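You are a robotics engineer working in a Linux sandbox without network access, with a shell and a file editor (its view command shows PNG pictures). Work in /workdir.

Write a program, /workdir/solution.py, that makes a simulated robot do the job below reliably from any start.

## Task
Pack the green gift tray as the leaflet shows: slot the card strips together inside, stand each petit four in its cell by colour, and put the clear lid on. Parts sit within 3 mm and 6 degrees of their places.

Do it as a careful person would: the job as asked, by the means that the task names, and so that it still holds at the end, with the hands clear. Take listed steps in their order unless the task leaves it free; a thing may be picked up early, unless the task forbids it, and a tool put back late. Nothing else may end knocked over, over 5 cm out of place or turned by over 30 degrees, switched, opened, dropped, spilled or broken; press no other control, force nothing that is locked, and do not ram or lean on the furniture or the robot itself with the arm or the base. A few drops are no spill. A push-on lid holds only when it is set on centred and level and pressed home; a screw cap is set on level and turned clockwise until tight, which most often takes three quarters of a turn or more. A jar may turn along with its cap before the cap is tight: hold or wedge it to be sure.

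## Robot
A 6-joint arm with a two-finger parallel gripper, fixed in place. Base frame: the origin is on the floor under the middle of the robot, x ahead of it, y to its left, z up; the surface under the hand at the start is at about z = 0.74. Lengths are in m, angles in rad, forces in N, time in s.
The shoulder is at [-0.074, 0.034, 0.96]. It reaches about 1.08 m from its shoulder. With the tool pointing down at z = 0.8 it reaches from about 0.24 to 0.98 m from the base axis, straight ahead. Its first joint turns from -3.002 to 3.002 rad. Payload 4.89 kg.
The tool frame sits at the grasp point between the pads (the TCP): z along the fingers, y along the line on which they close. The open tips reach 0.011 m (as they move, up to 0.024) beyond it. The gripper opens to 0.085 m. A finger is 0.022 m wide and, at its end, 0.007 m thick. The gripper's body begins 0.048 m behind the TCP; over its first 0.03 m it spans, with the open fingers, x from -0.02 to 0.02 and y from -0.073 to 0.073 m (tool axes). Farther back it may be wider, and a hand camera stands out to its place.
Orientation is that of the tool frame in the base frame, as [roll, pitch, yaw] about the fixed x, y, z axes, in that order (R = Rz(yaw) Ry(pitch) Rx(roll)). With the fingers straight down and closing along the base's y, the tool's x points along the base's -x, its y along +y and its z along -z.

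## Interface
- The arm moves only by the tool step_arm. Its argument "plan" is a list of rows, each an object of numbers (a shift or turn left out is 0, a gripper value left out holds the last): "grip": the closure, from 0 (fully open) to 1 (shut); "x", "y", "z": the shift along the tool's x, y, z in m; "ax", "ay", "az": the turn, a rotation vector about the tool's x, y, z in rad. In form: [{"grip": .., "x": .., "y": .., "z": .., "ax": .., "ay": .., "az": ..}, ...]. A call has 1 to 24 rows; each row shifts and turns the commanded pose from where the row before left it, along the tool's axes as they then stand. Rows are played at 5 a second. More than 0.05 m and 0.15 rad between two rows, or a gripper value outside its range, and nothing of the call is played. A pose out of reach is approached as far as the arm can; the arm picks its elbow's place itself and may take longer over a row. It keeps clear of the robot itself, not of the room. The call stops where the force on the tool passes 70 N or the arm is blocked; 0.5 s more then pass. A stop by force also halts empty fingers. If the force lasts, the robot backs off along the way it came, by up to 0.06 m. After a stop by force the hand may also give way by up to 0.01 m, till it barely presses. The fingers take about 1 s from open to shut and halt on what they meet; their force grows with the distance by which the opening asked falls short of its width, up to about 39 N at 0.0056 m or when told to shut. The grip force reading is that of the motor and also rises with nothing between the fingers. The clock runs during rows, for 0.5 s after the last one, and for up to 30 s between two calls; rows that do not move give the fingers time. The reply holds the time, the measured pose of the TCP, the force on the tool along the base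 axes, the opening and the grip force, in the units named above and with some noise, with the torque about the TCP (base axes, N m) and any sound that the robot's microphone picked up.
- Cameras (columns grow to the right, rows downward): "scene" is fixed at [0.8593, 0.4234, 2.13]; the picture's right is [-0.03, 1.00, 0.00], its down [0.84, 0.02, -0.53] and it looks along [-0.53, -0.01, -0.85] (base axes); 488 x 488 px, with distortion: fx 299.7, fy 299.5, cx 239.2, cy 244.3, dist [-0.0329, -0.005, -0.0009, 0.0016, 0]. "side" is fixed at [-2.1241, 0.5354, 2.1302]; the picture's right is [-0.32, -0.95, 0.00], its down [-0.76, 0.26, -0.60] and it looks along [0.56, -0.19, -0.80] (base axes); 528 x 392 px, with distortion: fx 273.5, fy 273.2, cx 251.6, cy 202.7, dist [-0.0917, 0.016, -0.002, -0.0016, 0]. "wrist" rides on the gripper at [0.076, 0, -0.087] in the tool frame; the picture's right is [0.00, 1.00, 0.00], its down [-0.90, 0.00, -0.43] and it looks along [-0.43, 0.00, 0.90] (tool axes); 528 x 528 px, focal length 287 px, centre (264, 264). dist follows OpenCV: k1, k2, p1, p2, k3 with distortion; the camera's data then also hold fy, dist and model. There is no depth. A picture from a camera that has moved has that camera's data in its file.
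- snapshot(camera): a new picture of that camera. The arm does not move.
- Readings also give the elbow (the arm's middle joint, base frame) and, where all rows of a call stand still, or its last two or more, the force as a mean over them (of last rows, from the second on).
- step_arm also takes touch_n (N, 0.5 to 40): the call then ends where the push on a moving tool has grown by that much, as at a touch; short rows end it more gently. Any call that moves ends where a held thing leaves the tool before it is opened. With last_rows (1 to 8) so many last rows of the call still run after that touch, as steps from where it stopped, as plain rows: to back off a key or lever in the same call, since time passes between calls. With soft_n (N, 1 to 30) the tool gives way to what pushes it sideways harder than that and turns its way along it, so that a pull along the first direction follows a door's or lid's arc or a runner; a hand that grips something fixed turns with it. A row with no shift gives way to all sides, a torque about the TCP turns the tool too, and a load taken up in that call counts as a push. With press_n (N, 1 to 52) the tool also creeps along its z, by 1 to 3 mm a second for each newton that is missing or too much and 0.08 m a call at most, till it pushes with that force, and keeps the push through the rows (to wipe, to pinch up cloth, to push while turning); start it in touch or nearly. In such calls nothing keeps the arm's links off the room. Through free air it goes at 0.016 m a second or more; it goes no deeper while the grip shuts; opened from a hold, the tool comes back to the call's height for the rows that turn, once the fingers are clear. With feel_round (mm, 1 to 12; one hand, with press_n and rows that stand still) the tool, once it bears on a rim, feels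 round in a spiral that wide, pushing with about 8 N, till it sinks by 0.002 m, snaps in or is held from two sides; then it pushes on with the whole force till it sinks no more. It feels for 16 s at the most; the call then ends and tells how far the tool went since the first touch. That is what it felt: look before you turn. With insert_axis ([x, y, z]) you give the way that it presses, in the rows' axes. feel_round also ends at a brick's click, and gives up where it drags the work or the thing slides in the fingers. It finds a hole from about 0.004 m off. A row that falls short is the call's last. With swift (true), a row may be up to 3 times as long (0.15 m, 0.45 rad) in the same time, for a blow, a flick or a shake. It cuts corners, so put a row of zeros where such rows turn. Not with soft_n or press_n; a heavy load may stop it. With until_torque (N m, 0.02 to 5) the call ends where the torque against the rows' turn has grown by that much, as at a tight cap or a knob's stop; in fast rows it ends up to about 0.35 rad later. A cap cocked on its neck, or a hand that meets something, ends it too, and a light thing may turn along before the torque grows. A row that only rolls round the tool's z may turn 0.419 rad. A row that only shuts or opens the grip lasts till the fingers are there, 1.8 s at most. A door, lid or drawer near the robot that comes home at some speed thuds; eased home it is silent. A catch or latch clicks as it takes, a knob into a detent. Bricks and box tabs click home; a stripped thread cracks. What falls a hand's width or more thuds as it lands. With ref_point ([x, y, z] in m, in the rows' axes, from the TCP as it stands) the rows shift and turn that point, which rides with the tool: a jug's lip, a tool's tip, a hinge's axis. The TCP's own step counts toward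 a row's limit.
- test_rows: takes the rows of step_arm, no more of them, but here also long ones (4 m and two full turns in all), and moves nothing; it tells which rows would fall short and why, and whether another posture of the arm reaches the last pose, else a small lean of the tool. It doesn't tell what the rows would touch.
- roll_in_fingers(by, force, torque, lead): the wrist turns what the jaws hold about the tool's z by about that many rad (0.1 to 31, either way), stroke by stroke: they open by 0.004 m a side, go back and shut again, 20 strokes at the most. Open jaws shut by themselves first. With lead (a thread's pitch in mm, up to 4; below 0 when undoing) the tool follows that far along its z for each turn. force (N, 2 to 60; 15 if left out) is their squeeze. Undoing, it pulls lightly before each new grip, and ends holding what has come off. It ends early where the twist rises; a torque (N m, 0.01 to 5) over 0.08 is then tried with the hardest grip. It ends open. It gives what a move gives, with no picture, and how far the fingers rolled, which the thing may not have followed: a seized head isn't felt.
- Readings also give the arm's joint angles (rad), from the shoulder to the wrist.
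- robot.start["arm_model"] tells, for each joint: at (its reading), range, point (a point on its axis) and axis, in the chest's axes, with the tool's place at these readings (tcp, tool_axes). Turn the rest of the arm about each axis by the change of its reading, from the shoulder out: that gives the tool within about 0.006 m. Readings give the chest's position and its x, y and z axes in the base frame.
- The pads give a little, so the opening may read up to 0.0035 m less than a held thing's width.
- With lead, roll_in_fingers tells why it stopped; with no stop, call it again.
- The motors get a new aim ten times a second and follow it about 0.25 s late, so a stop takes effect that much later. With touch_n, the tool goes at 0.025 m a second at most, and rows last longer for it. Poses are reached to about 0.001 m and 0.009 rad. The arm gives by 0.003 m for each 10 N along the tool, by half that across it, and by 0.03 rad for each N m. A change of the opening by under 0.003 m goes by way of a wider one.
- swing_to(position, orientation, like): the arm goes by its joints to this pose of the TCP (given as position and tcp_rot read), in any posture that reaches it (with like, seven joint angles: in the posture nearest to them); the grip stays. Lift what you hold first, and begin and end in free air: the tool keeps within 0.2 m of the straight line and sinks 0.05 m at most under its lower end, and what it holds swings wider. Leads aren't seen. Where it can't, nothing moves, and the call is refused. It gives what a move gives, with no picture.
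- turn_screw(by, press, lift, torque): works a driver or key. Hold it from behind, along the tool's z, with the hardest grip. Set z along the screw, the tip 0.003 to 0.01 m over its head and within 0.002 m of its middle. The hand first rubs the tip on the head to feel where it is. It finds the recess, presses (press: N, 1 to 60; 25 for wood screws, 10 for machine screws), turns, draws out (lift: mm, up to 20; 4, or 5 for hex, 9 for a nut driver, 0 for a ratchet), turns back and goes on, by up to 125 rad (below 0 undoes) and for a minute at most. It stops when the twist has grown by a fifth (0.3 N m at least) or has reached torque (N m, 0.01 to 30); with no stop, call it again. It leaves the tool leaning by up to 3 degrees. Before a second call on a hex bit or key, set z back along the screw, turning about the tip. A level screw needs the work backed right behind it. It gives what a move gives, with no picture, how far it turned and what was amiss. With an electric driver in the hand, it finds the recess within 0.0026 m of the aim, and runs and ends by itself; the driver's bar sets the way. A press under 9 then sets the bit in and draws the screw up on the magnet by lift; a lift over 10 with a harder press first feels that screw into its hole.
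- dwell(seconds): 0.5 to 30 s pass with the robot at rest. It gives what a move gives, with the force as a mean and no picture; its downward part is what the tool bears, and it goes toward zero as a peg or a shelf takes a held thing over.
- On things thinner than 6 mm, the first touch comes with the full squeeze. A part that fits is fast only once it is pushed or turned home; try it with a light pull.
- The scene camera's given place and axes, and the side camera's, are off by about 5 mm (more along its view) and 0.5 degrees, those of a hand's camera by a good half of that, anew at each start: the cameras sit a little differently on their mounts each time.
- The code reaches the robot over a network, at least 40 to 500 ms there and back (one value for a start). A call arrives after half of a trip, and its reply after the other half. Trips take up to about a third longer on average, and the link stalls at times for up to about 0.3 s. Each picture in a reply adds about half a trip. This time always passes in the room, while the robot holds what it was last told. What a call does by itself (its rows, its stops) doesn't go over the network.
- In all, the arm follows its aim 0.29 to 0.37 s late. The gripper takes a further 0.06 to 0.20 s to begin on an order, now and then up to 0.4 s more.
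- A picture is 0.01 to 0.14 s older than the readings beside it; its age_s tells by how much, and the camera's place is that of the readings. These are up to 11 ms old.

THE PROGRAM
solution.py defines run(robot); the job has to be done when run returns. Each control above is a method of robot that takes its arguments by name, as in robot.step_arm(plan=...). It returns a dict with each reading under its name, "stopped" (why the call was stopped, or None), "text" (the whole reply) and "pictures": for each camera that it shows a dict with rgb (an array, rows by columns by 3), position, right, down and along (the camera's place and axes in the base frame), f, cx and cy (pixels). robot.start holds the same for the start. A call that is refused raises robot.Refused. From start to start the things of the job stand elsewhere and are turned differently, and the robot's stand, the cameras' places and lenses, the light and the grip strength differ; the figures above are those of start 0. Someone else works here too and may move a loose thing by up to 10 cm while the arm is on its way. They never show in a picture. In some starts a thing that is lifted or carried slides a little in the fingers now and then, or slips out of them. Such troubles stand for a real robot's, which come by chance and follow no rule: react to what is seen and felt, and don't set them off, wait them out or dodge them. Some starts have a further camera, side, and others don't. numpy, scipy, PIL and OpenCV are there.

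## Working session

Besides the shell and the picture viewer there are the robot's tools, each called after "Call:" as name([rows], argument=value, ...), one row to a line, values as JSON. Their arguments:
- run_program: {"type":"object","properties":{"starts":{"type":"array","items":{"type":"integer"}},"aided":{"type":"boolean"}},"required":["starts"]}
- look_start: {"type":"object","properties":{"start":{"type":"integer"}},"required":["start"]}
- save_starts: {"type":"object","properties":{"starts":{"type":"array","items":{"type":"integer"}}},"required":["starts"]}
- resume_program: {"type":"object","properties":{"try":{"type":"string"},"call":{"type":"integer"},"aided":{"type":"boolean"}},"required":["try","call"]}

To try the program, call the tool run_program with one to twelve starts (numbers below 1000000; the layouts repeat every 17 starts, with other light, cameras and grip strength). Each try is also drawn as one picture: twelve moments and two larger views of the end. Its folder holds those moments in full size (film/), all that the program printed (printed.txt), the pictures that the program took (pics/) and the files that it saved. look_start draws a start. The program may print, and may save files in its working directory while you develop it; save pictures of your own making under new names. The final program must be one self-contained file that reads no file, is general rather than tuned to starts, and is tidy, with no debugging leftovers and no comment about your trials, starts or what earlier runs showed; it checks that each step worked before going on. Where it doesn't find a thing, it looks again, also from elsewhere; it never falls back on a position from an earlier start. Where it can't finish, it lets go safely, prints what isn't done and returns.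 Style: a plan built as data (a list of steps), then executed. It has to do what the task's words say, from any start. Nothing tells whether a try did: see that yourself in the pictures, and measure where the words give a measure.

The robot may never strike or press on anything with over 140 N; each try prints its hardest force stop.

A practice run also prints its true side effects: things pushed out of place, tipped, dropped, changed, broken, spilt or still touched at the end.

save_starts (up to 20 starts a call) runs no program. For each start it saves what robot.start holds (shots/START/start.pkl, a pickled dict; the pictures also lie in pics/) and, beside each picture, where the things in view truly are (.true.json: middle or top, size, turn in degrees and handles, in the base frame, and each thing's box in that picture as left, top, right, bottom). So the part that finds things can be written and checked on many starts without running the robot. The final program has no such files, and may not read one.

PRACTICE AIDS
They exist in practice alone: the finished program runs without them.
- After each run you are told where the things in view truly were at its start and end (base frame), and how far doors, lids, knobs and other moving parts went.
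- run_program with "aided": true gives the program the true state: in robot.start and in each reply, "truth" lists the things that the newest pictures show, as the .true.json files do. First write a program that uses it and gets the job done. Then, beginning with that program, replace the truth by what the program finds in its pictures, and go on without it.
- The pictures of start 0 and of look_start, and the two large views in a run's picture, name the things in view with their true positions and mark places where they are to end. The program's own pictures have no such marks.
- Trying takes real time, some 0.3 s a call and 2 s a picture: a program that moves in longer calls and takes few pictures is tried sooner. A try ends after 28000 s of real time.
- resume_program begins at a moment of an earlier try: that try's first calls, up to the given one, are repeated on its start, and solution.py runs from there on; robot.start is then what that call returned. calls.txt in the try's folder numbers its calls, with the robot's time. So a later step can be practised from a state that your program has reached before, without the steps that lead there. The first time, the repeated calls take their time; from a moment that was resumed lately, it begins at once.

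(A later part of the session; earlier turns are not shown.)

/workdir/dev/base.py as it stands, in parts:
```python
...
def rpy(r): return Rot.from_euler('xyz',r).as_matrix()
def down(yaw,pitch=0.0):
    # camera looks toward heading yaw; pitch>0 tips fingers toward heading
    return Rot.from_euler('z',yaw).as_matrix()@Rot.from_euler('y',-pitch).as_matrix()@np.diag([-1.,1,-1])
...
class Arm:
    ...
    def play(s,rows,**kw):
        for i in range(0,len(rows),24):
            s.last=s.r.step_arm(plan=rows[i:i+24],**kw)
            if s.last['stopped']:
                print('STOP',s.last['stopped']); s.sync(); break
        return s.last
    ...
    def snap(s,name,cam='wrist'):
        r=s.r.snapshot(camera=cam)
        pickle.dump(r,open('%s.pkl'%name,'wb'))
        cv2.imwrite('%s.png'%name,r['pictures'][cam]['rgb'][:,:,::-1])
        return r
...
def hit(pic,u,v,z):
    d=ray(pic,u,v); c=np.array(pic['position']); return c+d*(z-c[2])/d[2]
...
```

View /workdir/v/a.png

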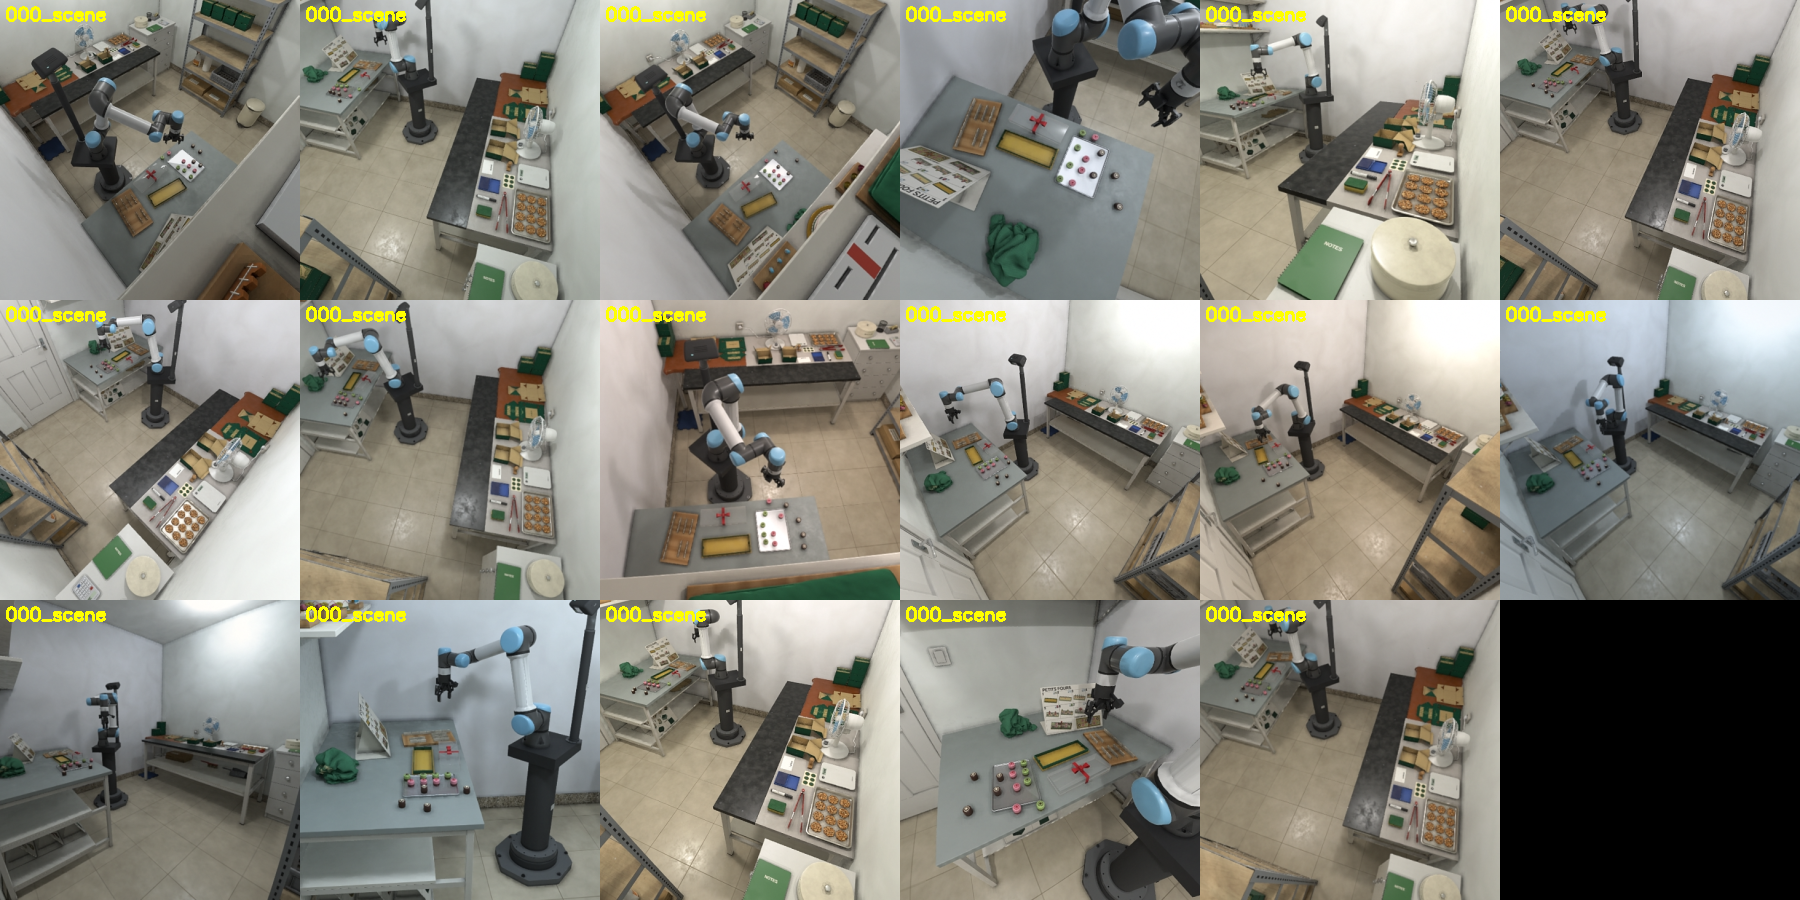

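```bash
cd /workdir && cat > dev/ex4.py <<'E'
def run(robot):
    a=Arm(robot)
    T=robot.start['truth']
    if isinstance(T,dict): T=T.get('things',T)
    print(T)
    e=rpy(robot.start['tcp_rot']); st={'yaw':np.arctan2(-e[1,0],-e[0,0])}
    def go(p,yaw,pitch=0):
        p=np.array(p,float); p0=a.p.copy(); y0=st['yaw']; t0=st.get('pitch',0)
        n=int(np.ceil(max(np.linalg.norm(p-p0)/0.045,np.hypot(yaw-y0,pitch-t0)/0.14,1)))
        rows=[]
        for k in range(1,n+1):
            s=k/n; rows+=a.rows(p0+(p-p0)*s,down(y0+(yaw-y0)*s,t0+(pitch-t0)*s),step=0.05,turn=0.15)
        a.play(rows+[{'x':0.}]*2); st['yaw']=yaw; st['pitch']=pitch
    d=lambda y:np.array([np.cos(y),np.sin(y),0]); Z=lambda z:np.array([0,0,z])
    print('start',robot.start['position'],np.degrees(st['yaw']))
    go(a.p*[1,1,0]+Z(1.15),st['yaw'])
    pics=[]
    for k,h in enumerate(np.radians([85,47,9])):
        go(d(h)*0.5+Z(1.2),h,0.1); pics.append(a.snap('survey_%d'%k)['pictures']['wrist'])
    pick=lambda n:[t for t in T if n in t['name']]
    tr=pick('gift tray')[0]; c=np.array(tr['centre'])*[1,1,0]; hd=np.arctan2(c[1],c[0])
    near=lambda y,h,per:h+(y-h+per/2)%per-per/2
    psi=near(np.radians(tr['yaw']+90),hd,np.pi)
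    lg=pick('long')[0]; lc=np.array(lg['centre'])*[1,1,0]; ly=near(np.radians(lg['yaw']),np.arctan2(lc[1],lc[0]),np.pi)
    go(lc+d(ly+np.pi/2)*0.06+Z(1.0),ly); a.snap('rack_0')
    go(lc+Z(0.95),ly); a.snap('rack_1')
    sh=np.array(pick('short')[0]['centre'])*[1,1,0]
    go(sh+Z(0.85),ly); a.snap('rack_2')
    go(lc+d(ly+np.pi/2)*0.06+Z(0.93),ly-np.pi/2); a.snap('rack_3')
    q=np.pi/2
    for k,(off,z,yaw,pitch) in enumerate([(0,0.91,psi-q,0),(0.09,0.82,psi-q,0),(0,1.05,psi,0),(-0.1,0.87,psi,0.35),(0,0.90,psi,0),(0.02,0.88,psi,-0.35),(0,0.91,psi+q,0),(0.09,0.82,psi+q,0)]):
        go(c+d(yaw)*off+Z(z),yaw,pitch); a.snap('tray_%d'%k)
        if k==2: pass
    P=[]
    for pic in pics:
        im=pic['rgb'].astype(float); m=(im[...,0]>2.2*im[...,1])&(im[...,0]>1.8*im[...,2])&(im[...,0]>50)
        for v,u in zip(*np.nonzero(m)):
            p=hit(pic,u,v,0.785)
            if 0.08<np.linalg.norm(p[:2]-c[:2])<0.26 and abs((p-c)@d(psi+q))<0.12 and (p-c)@d(psi)<0: P.append(p)
    L=np.median(P,0)*[1,1,0]; print('lid',L,len(P))
    go(L+Z(0.95),psi+q); a.snap('lid_0')
    go(L+Z(0.87),psi+q); a.snap('lid_1')
    go(L+Z(0.90),psi); a.snap('lid_2')
    pf=[np.array(t['centre'])*[1,1,0] for t in pick('petit')]
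    m=np.mean(pf,0); go(m+Z(1.0),np.arctan2(m[1],m[0])); a.snap('pf_0')
    for k,n in enumerate(('brown','pink','green')):
        p=np.array(pick(n+' ')[-1]['centre'])*[1,1,0]
        go(p+Z(0.86),np.arctan2(p[1],p[0])); a.snap('pf_%d'%(k+1))
E
cat dev/base.py dev/ex4.py > solution.py; python3 - <<'E'
import pickle
d=pickle.load(open('/workdir/shots/0/start.pkl','rb')); print(d.keys())
E
```

```text
dict_keys(['stopped', 'text', 'clock', 'position', 'tcp_rot', 'force', 'torque', 'gripper_width', 'grasp_force', 'joint angles', 'elbow', 'chest position', 'chest axes', 'pictures', 'arm_model'])
```

Call:
run_program(starts=[0,1,2,3], aided=true)

```text
start 0: the program ran to its end; ended at 69 s after 45 calls; force stops 0; side effects: none; picture: runs/006_start0/film.png
truly, at the start (base frame, m): green gift tray middle [0.364, 0.574, 0.752], turned -58.0 degrees; long card strip middle [0.556, 0.255, 0.759], turned 36.0 degrees; short card strip middle [0.425, 0.314, 0.759], turned 36.0 degrees; short card strip middle [0.538, 0.397, 0.759], turned 36.0 degrees; short card strip middle [0.562, 0.365, 0.759], turned 36.0 degrees; brown chocolate petit four middle [-0.067, 0.815, 0.757], turned -46.0 degrees; pink raspberry petit four middle [0.017, 0.597, 0.757], turned -35.0 degrees; green pistachio petit four middle [0.063, 0.54, 0.757], turned 94.0 degrees; brown chocolate petit four middle [-0.008, 0.872, 0.757], turned -34.0 degrees; pink raspberry petit four middle [0.095, 0.718, 0.761], turned -45.0 degrees; green pistachio petit four middle [0.154, 0.669, 0.761], turned -82.0 degrees; green pistachio petit four middle [0.18, 0.718, 0.761], turned -45.0 degrees; pink raspberry petit four middle [0.138, 0.76, 0.761], turned -45.0 degrees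; brown chocolate petit four middle [0.095, 0.803, 0.761], turned -45.0 degrees; green pistachio petit four middle [0.235, 0.767, 0.761], turned -78.0 degrees; pink raspberry petit four middle [0.18, 0.803, 0.761], turned -45.0 degrees
truly, at the end (base frame, m): green gift tray middle [0.364, 0.574, 0.752], turned -58.0 degrees; long card strip middle [0.556, 0.255, 0.759], turned 36.0 degrees; short card strip middle [0.425, 0.314, 0.759], turned 36.0 degrees; short card strip middle [0.538, 0.397, 0.759], turned 36.0 degrees; short card strip middle [0.562, 0.365, 0.759], turned 36.0 degrees; pink raspberry petit four middle [0.095, 0.718, 0.761], turned -45.0 degrees; green pistachio petit four middle [0.154, 0.669, 0.761], turned -82.0 degrees; green pistachio petit four middle [0.18, 0.718, 0.761], turned -45.0 degrees; pink raspberry petit four middle [0.138, 0.76, 0.761], turned -45.0 degrees; brown chocolate petit four middle [0.095, 0.803, 0.761], turned -45.0 degrees; green pistachio petit four middle [0.235, 0.767, 0.761], turned -78.0 degrees; pink raspberry petit four middle [0.18, 0.803, 0.761], turned -45.0 degrees; brown chocolate petit four middle [0.128, 0.856, 0.761], turned -41.0 degrees; clear lid with a red bow middle [0.239, 0.445, 0.771], turned -44.0 degrees; steel sweets pan middle [0.117, 0.739, 0.745], turned -45.0 degrees; green staff t-shirt middle [0.54, 0.954, 0.784], its own corners (two of the hem, then the upper outer ends) [[0.48, 0.882, 0.743], [0.535, 0.975, 0.742], [0.575, 0.806, 0.752], [0.449, 0.947, 0.741]], the middle of its top edge [0.641, 1.009, 0.745], 12% lying open
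306, 0.114, 0.024], 'yaw': -58.0, 'tilt': 0, 'foot_top_z': [0.74, 0.764]}, {'name': 'long card strip', 'centre': [0.556, 0.255, 0.759], 'size': [0.287, 0.002, 0.026], 'yaw': 36.0, 'tilt': 0, 'foot_top_z': [0.746, 0.772]}, {'name': 'short card strip', 'centre': [0.425, 0.314, 0.759], 'size': [0.095, 0.002, 0.026], 'yaw': 36.0, 'tilt': 0, 'foot_top_z': [0.746, 0.772]}, {'name': 'short card strip', 'centre': [0.538, 0.397, 0.759], 'size': [0.095, 0.002, 0.026], 'yaw': 36.0, 'tilt': 0, 'foot_top_z': [0.746, 0.772]}, {'name': 'short card strip', 'centre': [0.562, 0.365, 0.759], 'size': [0.095, 0.002, 0.026], 'yaw': 36.0, 'tilt': 0, 'foot_top_z': [0.746, 0.772]}, {'name': 'brown chocolate petit four', 'centre': [-0.067, 0.815, 0.757], 'size': [0.033, 0.033, 0.035], 'yaw': -46.0, 'tilt': 0, 'foot_top_z': [0.74, 0.775]}, {'name': 'pink raspberry petit four', 'centre': [0.017, 0.597, 0.757], 'size': [0.033, 0.033, 0.035], 'yaw': -35.0, 'tilt': 0, 'foot_top_z': [0.74, 0.775]}, {'name': 'green pistachio petit four', 'centre': [0.063, 0.54, 0.757], 'size': [0.033, 0.033, 0.035], 'yaw': 94.0, 'tilt': 0, 'foot_top_z': [0.74, 0.775]}, {'name': 'brown chocolate petit four', 'centre': [-0.008, 0.872, 0.757], 'size': [0.033, 0.033, 0.035], 'yaw': -34.0, 'tilt': 0, 'foot_top_z': [0.74, 0.775]}, {'name': 'pink raspberry petit four', 'centre': [0.095, 0.718, 0.761], 'size': [0.033, 0.033, 0.035], 'yaw': -45.0, 'tilt': 0, 'foot_top_z': [0.744, 0.779]}, {'name': 'green pistachio petit four', 'centre': [0.154, 0.669, 0.761], 'size': [0.033, 0.033, 0.035], 'yaw': -82.0, 'tilt': 0, 'foot_top_z': [0.744, 0.779]}, {'name': 'green pistachio petit four', 'centre': [0.18, 0.718, 0.761], 'size': [0.033, 0.033, 0.035], 'yaw': -45.0, 'tilt': 0, 'foot_top_z': [0.744, 0.779]}, {'name': 'pink raspberry petit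 four', 'centre': [0.138, 0.76, 0.761], 'size': [0.033, 0.033, 0.035], 'yaw': -45.0, 'tilt': 0, 'foot_top_z': [0.744, 0.779]}, {'name': 'brown chocolate petit four', 'centre': [0.095, 0.803, 0.761], 'size': [0.033, 0.033, 0.035], 'yaw': -45.0, 'tilt': 0, 'foot_top_z': [0.744, 0.779]}, {'name': 'green pistachio petit four', 'centre': [0.235, 0.767, 0.761], 'size': [0.033, 0.033, 0.035], 'yaw': -78.0, 'tilt': 0, 'foot_top_z': [0.744, 0.779]}, {'name': 'pink raspberry petit four', 'centre': [0.18, 0.803, 0.761], 'size': [0.033, 0.033, 0.035], 'yaw': -45.0, 'tilt': 0, 'foot_top_z': [0.744, 0.779]}]
start [0.0728, 0.5962, 1.0033] 0.023339230104646697
lid [0.2375639  0.43787724 0.        ] 2438

start 1: the program ran to its end; ended at 60 s after 45 calls; force stops 0; side effects: none; picture: runs/006_start1/film.png
truly, at the start (base frame, m): green gift tray middle [0.523, 0.598, 0.752], turned -49.0 degrees; long card strip middle [0.706, 0.298, 0.759], turned 45.0 degrees; short card strip middle [0.568, 0.337, 0.759], turned 45.0 degrees; short card strip middle [0.596, 0.309, 0.759], turned 45.0 degrees; short card strip middle [0.624, 0.281, 0.759], turned 45.0 degrees; short card strip middle [0.667, 0.436, 0.759], turned 45.0 degrees; short card strip middle [0.695, 0.408, 0.759], turned 45.0 degrees; brown chocolate petit four middle [0.074, 0.787, 0.757], turned 41.0 degrees; pink raspberry petit four middle [0.094, 0.674, 0.757], turned -118.0 degrees; green pistachio petit four middle [0.176, 0.563, 0.757], turned -84.0 degrees; brown chocolate petit four middle [0.18, 0.77, 0.761], turned -68.0 degrees; pink raspberry petit four middle [0.231, 0.696, 0.761], turned 171.0 degrees; green pistachio petit four middle [0.299, 0.669, 0.761], turned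 77.0 degrees; green pistachio petit four middle [0.322, 0.718, 0.761], turned -45.0 degrees; pink raspberry petit four middle [0.279, 0.76, 0.761], turned -45.0 degrees; brown chocolate petit four middle [0.239, 0.817, 0.761], turned -133.0 degrees
truly, at the end (base frame, m): green gift tray middle [0.523, 0.598, 0.752], turned -49.0 degrees; long card strip middle [0.706, 0.298, 0.759], turned 45.0 degrees; short card strip middle [0.568, 0.337, 0.759], turned 45.0 degrees; short card strip middle [0.596, 0.309, 0.759], turned 45.0 degrees; short card strip middle [0.624, 0.281, 0.759], turned 45.0 degrees; short card strip middle [0.667, 0.436, 0.759], turned 45.0 degrees; short card strip middle [0.695, 0.408, 0.759], turned 45.0 degrees; brown chocolate petit four middle [0.074, 0.787, 0.757], turned 41.0 degrees; pink raspberry petit four middle [0.094, 0.674, 0.757], turned -118.0 degrees; green pistachio petit four middle [0.176, 0.563, 0.757], turned -84.0 degrees; brown chocolate petit four middle [0.18, 0.77, 0.761], turned -68.0 degrees; pink raspberry petit four middle [0.231, 0.696, 0.761], turned 171.0 degrees; green pistachio petit four middle [0.299, 0.669, 0.761], turned 77.0 degrees; green pistachio petit four middle [0.322, 0.718, 0.761], turned -45.0 degrees; pink raspberry petit four middle [0.279, 0.76, 0.761], turned -45.0 degrees; brown chocolate petit four middle [0.239, 0.817, 0.761], turned -133.0 degrees
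 0.752], 'size': [0.306, 0.114, 0.024], 'yaw': -49.0, 'tilt': 0, 'foot_top_z': [0.74, 0.764]}, {'name': 'long card strip', 'centre': [0.706, 0.298, 0.759], 'size': [0.287, 0.002, 0.026], 'yaw': 45.0, 'tilt': 0, 'foot_top_z': [0.746, 0.772]}, {'name': 'short card strip', 'centre': [0.568, 0.337, 0.759], 'size': [0.095, 0.002, 0.026], 'yaw': 45.0, 'tilt': 0, 'foot_top_z': [0.746, 0.772]}, {'name': 'short card strip', 'centre': [0.596, 0.309, 0.759], 'size': [0.095, 0.002, 0.026], 'yaw': 45.0, 'tilt': 0, 'foot_top_z': [0.746, 0.772]}, {'name': 'short card strip', 'centre': [0.624, 0.281, 0.759], 'size': [0.095, 0.002, 0.026], 'yaw': 45.0, 'tilt': 0, 'foot_top_z': [0.746, 0.772]}, {'name': 'short card strip', 'centre': [0.667, 0.436, 0.759], 'size': [0.095, 0.002, 0.026], 'yaw': 45.0, 'tilt': 0, 'foot_top_z': [0.746, 0.772]}, {'name': 'short card strip', 'centre': [0.695, 0.408, 0.759], 'size': [0.095, 0.002, 0.026], 'yaw': 45.0, 'tilt': 0, 'foot_top_z': [0.746, 0.772]}, {'name': 'brown chocolate petit four', 'centre': [0.074, 0.787, 0.757], 'size': [0.033, 0.033, 0.035], 'yaw': 41.0, 'tilt': 0, 'foot_top_z': [0.74, 0.775]}, {'name': 'pink raspberry petit four', 'centre': [0.094, 0.674, 0.757], 'size': [0.033, 0.033, 0.035], 'yaw': -118.0, 'tilt': 0, 'foot_top_z': [0.74, 0.775]}, {'name': 'green pistachio petit four', 'centre': [0.176, 0.563, 0.757], 'size': [0.033, 0.033, 0.035], 'yaw': -84.0, 'tilt': 0, 'foot_top_z': [0.74, 0.775]}, {'name': 'brown chocolate petit four', 'centre': [0.18, 0.77, 0.761], 'size': [0.033, 0.033, 0.035], 'yaw': -68.0, 'tilt': 0, 'foot_top_z': [0.744, 0.779]}, {'name': 'pink raspberry petit four', 'centre': [0.231, 0.696, 0.761], 'size': [0.033, 0.033, 0.035], 'yaw': 171.0, 'tilt': 0, 'foot_top_z': [0.744, 0.779]}, {'name': 'green pistachio petit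 four', 'centre': [0.299, 0.669, 0.761], 'size': [0.033, 0.033, 0.035], 'yaw': 77.0, 'tilt': 0, 'foot_top_z': [0.744, 0.779]}, {'name': 'green pistachio petit four', 'centre': [0.322, 0.718, 0.761], 'size': [0.033, 0.033, 0.035], 'yaw': -45.0, 'tilt': 0, 'foot_top_z': [0.744, 0.779]}, {'name': 'pink raspberry petit four', 'centre': [0.279, 0.76, 0.761], 'size': [0.033, 0.033, 0.035], 'yaw': -45.0, 'tilt': 0, 'foot_top_z': [0.744, 0.779]}, {'name': 'brown chocolate petit four', 'centre': [0.239, 0.817, 0.761], 'size': [0.033, 0.033, 0.035], 'yaw': -133.0, 'tilt': 0, 'foot_top_z': [0.744, 0.779]}]
start [0.5411, 0.1469, 1.0002] 0.033956549408429314
lid [0.3852641  0.43758245 0.        ] 3549

start 2: the program ran to its end; ended at 62 s after 45 calls; force stops 0; side effects: none; picture: runs/006_start2/film.png
truly, at the start (base frame, m): green gift tray middle [0.544, 0.58, 0.752], turned -63.0 degrees; long card strip middle [0.752, 0.293, 0.759], turned 53.0 degrees; short card strip middle [0.61, 0.312, 0.759], turned 53.0 degrees; short card strip middle [0.642, 0.288, 0.759], turned 53.0 degrees; short card strip middle [0.674, 0.264, 0.759], turned 53.0 degrees; short card strip middle [0.694, 0.424, 0.759], turned 53.0 degrees; short card strip middle [0.726, 0.4, 0.759], turned 53.0 degrees; brown chocolate petit four middle [0.033, 0.747, 0.757], turned -119.0 degrees; pink raspberry petit four middle [0.136, 0.651, 0.757], turned -118.0 degrees; green pistachio petit four middle [0.237, 0.633, 0.761], turned -45.0 degrees; brown chocolate petit four middle [0.194, 0.76, 0.761], turned -45.0 degrees; pink raspberry petit four middle [0.237, 0.718, 0.761], turned -45.0 degrees; green pistachio petit four middle [0.279, 0.675, 0.761], turned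 -45.0 degrees; green pistachio petit four middle [0.322, 0.718, 0.761], turned -45.0 degrees; pink raspberry petit four middle [0.279, 0.76, 0.761], turned -45.0 degrees; brown chocolate petit four middle [0.121, 0.946, 0.757], turned -17.0 degrees
truly, at the end (base frame, m): green gift tray middle [0.544, 0.58, 0.752], turned -63.0 degrees; long card strip middle [0.752, 0.293, 0.759], turned 53.0 degrees; short card strip middle [0.694, 0.424, 0.759], turned 53.0 degrees; short card strip middle [0.726, 0.4, 0.759], turned 53.0 degrees; brown chocolate petit four middle [0.033, 0.747, 0.757], turned -119.0 degrees; pink raspberry petit four middle [0.136, 0.651, 0.757], turned -118.0 degrees; green pistachio petit four middle [0.237, 0.633, 0.761], turned -45.0 degrees; brown chocolate petit four middle [0.194, 0.76, 0.761], turned -45.0 degrees; pink raspberry petit four middle [0.237, 0.718, 0.761], turned -45.0 degrees; green pistachio petit four middle [0.279, 0.675, 0.761], turned -45.0 degrees; green pistachio petit four middle [0.322, 0.718, 0.761], turned -45.0 degrees; pink raspberry petit four middle [0.279, 0.76, 0.761], turned -45.0 degrees; brown chocolate petit four middle [0.121, 0.946, 0.757], turned -17.0 degrees; green pistachio petit four middle [0.352, 0.768, 0.761], turned 129.0 degrees; pink raspberry petit four middle [0.322, 0.803, 0.761], turned -45.0 degrees; brown chocolate petit four middle [0.257, 0.851, 0.761], turned 48.0 degrees
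 0.752], 'size': [0.306, 0.114, 0.024], 'yaw': -63.0, 'tilt': 0, 'foot_top_z': [0.74, 0.764]}, {'name': 'long card strip', 'centre': [0.752, 0.293, 0.759], 'size': [0.287, 0.002, 0.026], 'yaw': 53.0, 'tilt': 0, 'foot_top_z': [0.746, 0.772]}, {'name': 'short card strip', 'centre': [0.61, 0.312, 0.759], 'size': [0.095, 0.002, 0.026], 'yaw': 53.0, 'tilt': 0, 'foot_top_z': [0.746, 0.772]}, {'name': 'short card strip', 'centre': [0.642, 0.288, 0.759], 'size': [0.095, 0.002, 0.026], 'yaw': 53.0, 'tilt': 0, 'foot_top_z': [0.746, 0.772]}, {'name': 'short card strip', 'centre': [0.674, 0.264, 0.759], 'size': [0.095, 0.002, 0.026], 'yaw': 53.0, 'tilt': 0, 'foot_top_z': [0.746, 0.772]}, {'name': 'short card strip', 'centre': [0.694, 0.424, 0.759], 'size': [0.095, 0.002, 0.026], 'yaw': 53.0, 'tilt': 0, 'foot_top_z': [0.746, 0.772]}, {'name': 'short card strip', 'centre': [0.726, 0.4, 0.759], 'size': [0.095, 0.002, 0.026], 'yaw': 53.0, 'tilt': 0, 'foot_top_z': [0.746, 0.772]}, {'name': 'brown chocolate petit four', 'centre': [0.033, 0.747, 0.757], 'size': [0.033, 0.033, 0.035], 'yaw': -119.0, 'tilt': 0, 'foot_top_z': [0.74, 0.775]}, {'name': 'pink raspberry petit four', 'centre': [0.136, 0.651, 0.757], 'size': [0.033, 0.033, 0.035], 'yaw': -118.0, 'tilt': 0, 'foot_top_z': [0.74, 0.775]}, {'name': 'green pistachio petit four', 'centre': [0.237, 0.633, 0.761], 'size': [0.033, 0.033, 0.035], 'yaw': -45.0, 'tilt': 0, 'foot_top_z': [0.744, 0.779]}, {'name': 'brown chocolate petit four', 'centre': [0.194, 0.76, 0.761], 'size': [0.033, 0.033, 0.035], 'yaw': -45.0, 'tilt': 0, 'foot_top_z': [0.744, 0.779]}, {'name': 'pink raspberry petit four', 'centre': [0.237, 0.718, 0.761], 'size': [0.033, 0.033, 0.035], 'yaw': -45.0, 'tilt': 0, 'foot_top_z': [0.744, 0.779]}, {'name': 'green pistachio petit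 four', 'centre': [0.279, 0.675, 0.761], 'size': [0.033, 0.033, 0.035], 'yaw': -45.0, 'tilt': 0, 'foot_top_z': [0.744, 0.779]}, {'name': 'green pistachio petit four', 'centre': [0.322, 0.718, 0.761], 'size': [0.033, 0.033, 0.035], 'yaw': -45.0, 'tilt': 0, 'foot_top_z': [0.744, 0.779]}, {'name': 'pink raspberry petit four', 'centre': [0.279, 0.76, 0.761], 'size': [0.033, 0.033, 0.035], 'yaw': -45.0, 'tilt': 0, 'foot_top_z': [0.744, 0.779]}, {'name': 'brown chocolate petit four', 'centre': [0.121, 0.946, 0.757], 'size': [0.033, 0.033, 0.035], 'yaw': -17.0, 'tilt': 0, 'foot_top_z': [0.74, 0.775]}]
start [0.0721, 0.4445, 1.0457] 0.033956549408429314
lid [0.39124359 0.45066398 0.        ] 3715

start 3: the program ran to its end; ended at 73 s after 45 calls; force stops 0; side effects: none; picture: runs/006_start3/film.png
truly, at the start (base frame, m): green gift tray middle [0.417, 0.418, 0.752], turned -43.0 degrees; long card strip middle [0.675, 0.165, 0.759], turned 57.0 degrees; short card strip middle [0.532, 0.174, 0.759], turned 57.0 degrees; short card strip middle [0.566, 0.152, 0.759], turned 57.0 degrees; short card strip middle [0.599, 0.131, 0.759], turned 57.0 degrees; short card strip middle [0.609, 0.292, 0.759], turned 57.0 degrees; short card strip middle [0.642, 0.27, 0.759], turned 57.0 degrees; brown chocolate petit four middle [0.081, 0.576, 0.761], turned -45.0 degrees; pink raspberry petit four middle [0.073, 0.491, 0.757], turned 73.0 degrees; green pistachio petit four middle [0.123, 0.446, 0.757], turned -60.0 degrees; brown chocolate petit four middle [0.068, 0.701, 0.757], turned 101.0 degrees; pink raspberry petit four middle [0.166, 0.576, 0.761], turned -45.0 degrees; green pistachio petit four middle [0.18, 0.509, 0.761], turned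 167.0 degrees; green pistachio petit four middle [0.251, 0.576, 0.761], turned -45.0 degrees; pink raspberry petit four middle [0.209, 0.619, 0.761], turned -45.0 degrees; brown chocolate petit four middle [0.166, 0.661, 0.761], turned -45.0 degrees
truly, at the end (base frame, m): green gift tray middle [0.417, 0.418, 0.752], turned -43.0 degrees; long card strip middle [0.675, 0.165, 0.759], turned 57.0 degrees; short card strip middle [0.532, 0.174, 0.759], turned 57.0 degrees; short card strip middle [0.566, 0.152, 0.759], turned 57.0 degrees; short card strip middle [0.599, 0.131, 0.759], turned 57.0 degrees; short card strip middle [0.609, 0.292, 0.759], turned 57.0 degrees; short card strip middle [0.642, 0.27, 0.759], turned 57.0 degrees; brown chocolate petit four middle [0.081, 0.576, 0.761], turned -45.0 degrees; pink raspberry petit four middle [0.073, 0.491, 0.757], turned 73.0 degrees; brown chocolate petit four middle [0.068, 0.701, 0.757], turned 101.0 degrees; pink raspberry petit four middle [0.166, 0.576, 0.761], turned -45.0 degrees; green pistachio petit four middle [0.18, 0.509, 0.761], turned 167.0 degrees; green pistachio petit four middle [0.251, 0.576, 0.761], turned -45.0 degrees; pink raspberry petit four middle [0.209, 0.619, 0.761], turned -45.0 degrees; brown chocolate petit four middle [0.166, 0.661, 0.761], turned -45.0 degrees; green pistachio petit four middle [0.32, 0.619, 0.761], turned 150.0 degrees
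 0.752], 'size': [0.306, 0.114, 0.024], 'yaw': -43.0, 'tilt': 0, 'foot_top_z': [0.74, 0.764]}, {'name': 'long card strip', 'centre': [0.675, 0.165, 0.759], 'size': [0.287, 0.002, 0.026], 'yaw': 57.0, 'tilt': 0, 'foot_top_z': [0.746, 0.772]}, {'name': 'short card strip', 'centre': [0.532, 0.174, 0.759], 'size': [0.095, 0.002, 0.026], 'yaw': 57.0, 'tilt': 0, 'foot_top_z': [0.746, 0.772]}, {'name': 'short card strip', 'centre': [0.566, 0.152, 0.759], 'size': [0.095, 0.002, 0.026], 'yaw': 57.0, 'tilt': 0, 'foot_top_z': [0.746, 0.772]}, {'name': 'short card strip', 'centre': [0.599, 0.131, 0.759], 'size': [0.095, 0.002, 0.026], 'yaw': 57.0, 'tilt': 0, 'foot_top_z': [0.746, 0.772]}, {'name': 'short card strip', 'centre': [0.609, 0.292, 0.759], 'size': [0.095, 0.002, 0.026], 'yaw': 57.0, 'tilt': 0, 'foot_top_z': [0.746, 0.772]}, {'name': 'short card strip', 'centre': [0.642, 0.27, 0.759], 'size': [0.095, 0.002, 0.026], 'yaw': 57.0, 'tilt': 0, 'foot_top_z': [0.746, 0.772]}, {'name': 'brown chocolate petit four', 'centre': [0.081, 0.576, 0.761], 'size': [0.033, 0.033, 0.035], 'yaw': -45.0, 'tilt': 0, 'foot_top_z': [0.744, 0.779]}, {'name': 'pink raspberry petit four', 'centre': [0.073, 0.491, 0.757], 'size': [0.033, 0.033, 0.035], 'yaw': 73.0, 'tilt': 0, 'foot_top_z': [0.74, 0.775]}, {'name': 'green pistachio petit four', 'centre': [0.123, 0.446, 0.757], 'size': [0.033, 0.033, 0.035], 'yaw': -60.0, 'tilt': 0, 'foot_top_z': [0.74, 0.775]}, {'name': 'brown chocolate petit four', 'centre': [0.068, 0.701, 0.757], 'size': [0.033, 0.033, 0.035], 'yaw': 101.0, 'tilt': 0, 'foot_top_z': [0.74, 0.775]}, {'name': 'pink raspberry petit four', 'centre': [0.166, 0.576, 0.761], 'size': [0.033, 0.033, 0.035], 'yaw': -45.0, 'tilt': 0, 'foot_top_z': [0.744, 0.779]}, {'name': 'green pistachio petit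 four', 'centre': [0.18, 0.509, 0.761], 'size': [0.033, 0.033, 0.035], 'yaw': 167.0, 'tilt': 0, 'foot_top_z': [0.744, 0.779]}, {'name': 'green pistachio petit four', 'centre': [0.251, 0.576, 0.761], 'size': [0.033, 0.033, 0.035], 'yaw': -45.0, 'tilt': 0, 'foot_top_z': [0.744, 0.779]}, {'name': 'pink raspberry petit four', 'centre': [0.209, 0.619, 0.761], 'size': [0.033, 0.033, 0.035], 'yaw': -45.0, 'tilt': 0, 'foot_top_z': [0.744, 0.779]}, {'name': 'brown chocolate petit four', 'centre': [0.166, 0.661, 0.761], 'size': [0.033, 0.033, 0.035], 'yaw': -45.0, 'tilt': 0, 'foot_top_z': [0.744, 0.779]}]
start [-0.057, 0.5278, 0.9766] 0.033956549408429314
lid [0.32019533 0.32322158 0.        ] 4645
```

```bash
ls /workdir/runs
```

```text
002_start1
003_start15
004_start15
005_start15
006_start0
006_start1
006_start2
006_start3
```

```bash
cd /workdir && sed -i 's/^    print(T)$//' dev/ex4.py && cat dev/base.py dev/ex4.py > solution.py
```

```text
(no output)
```

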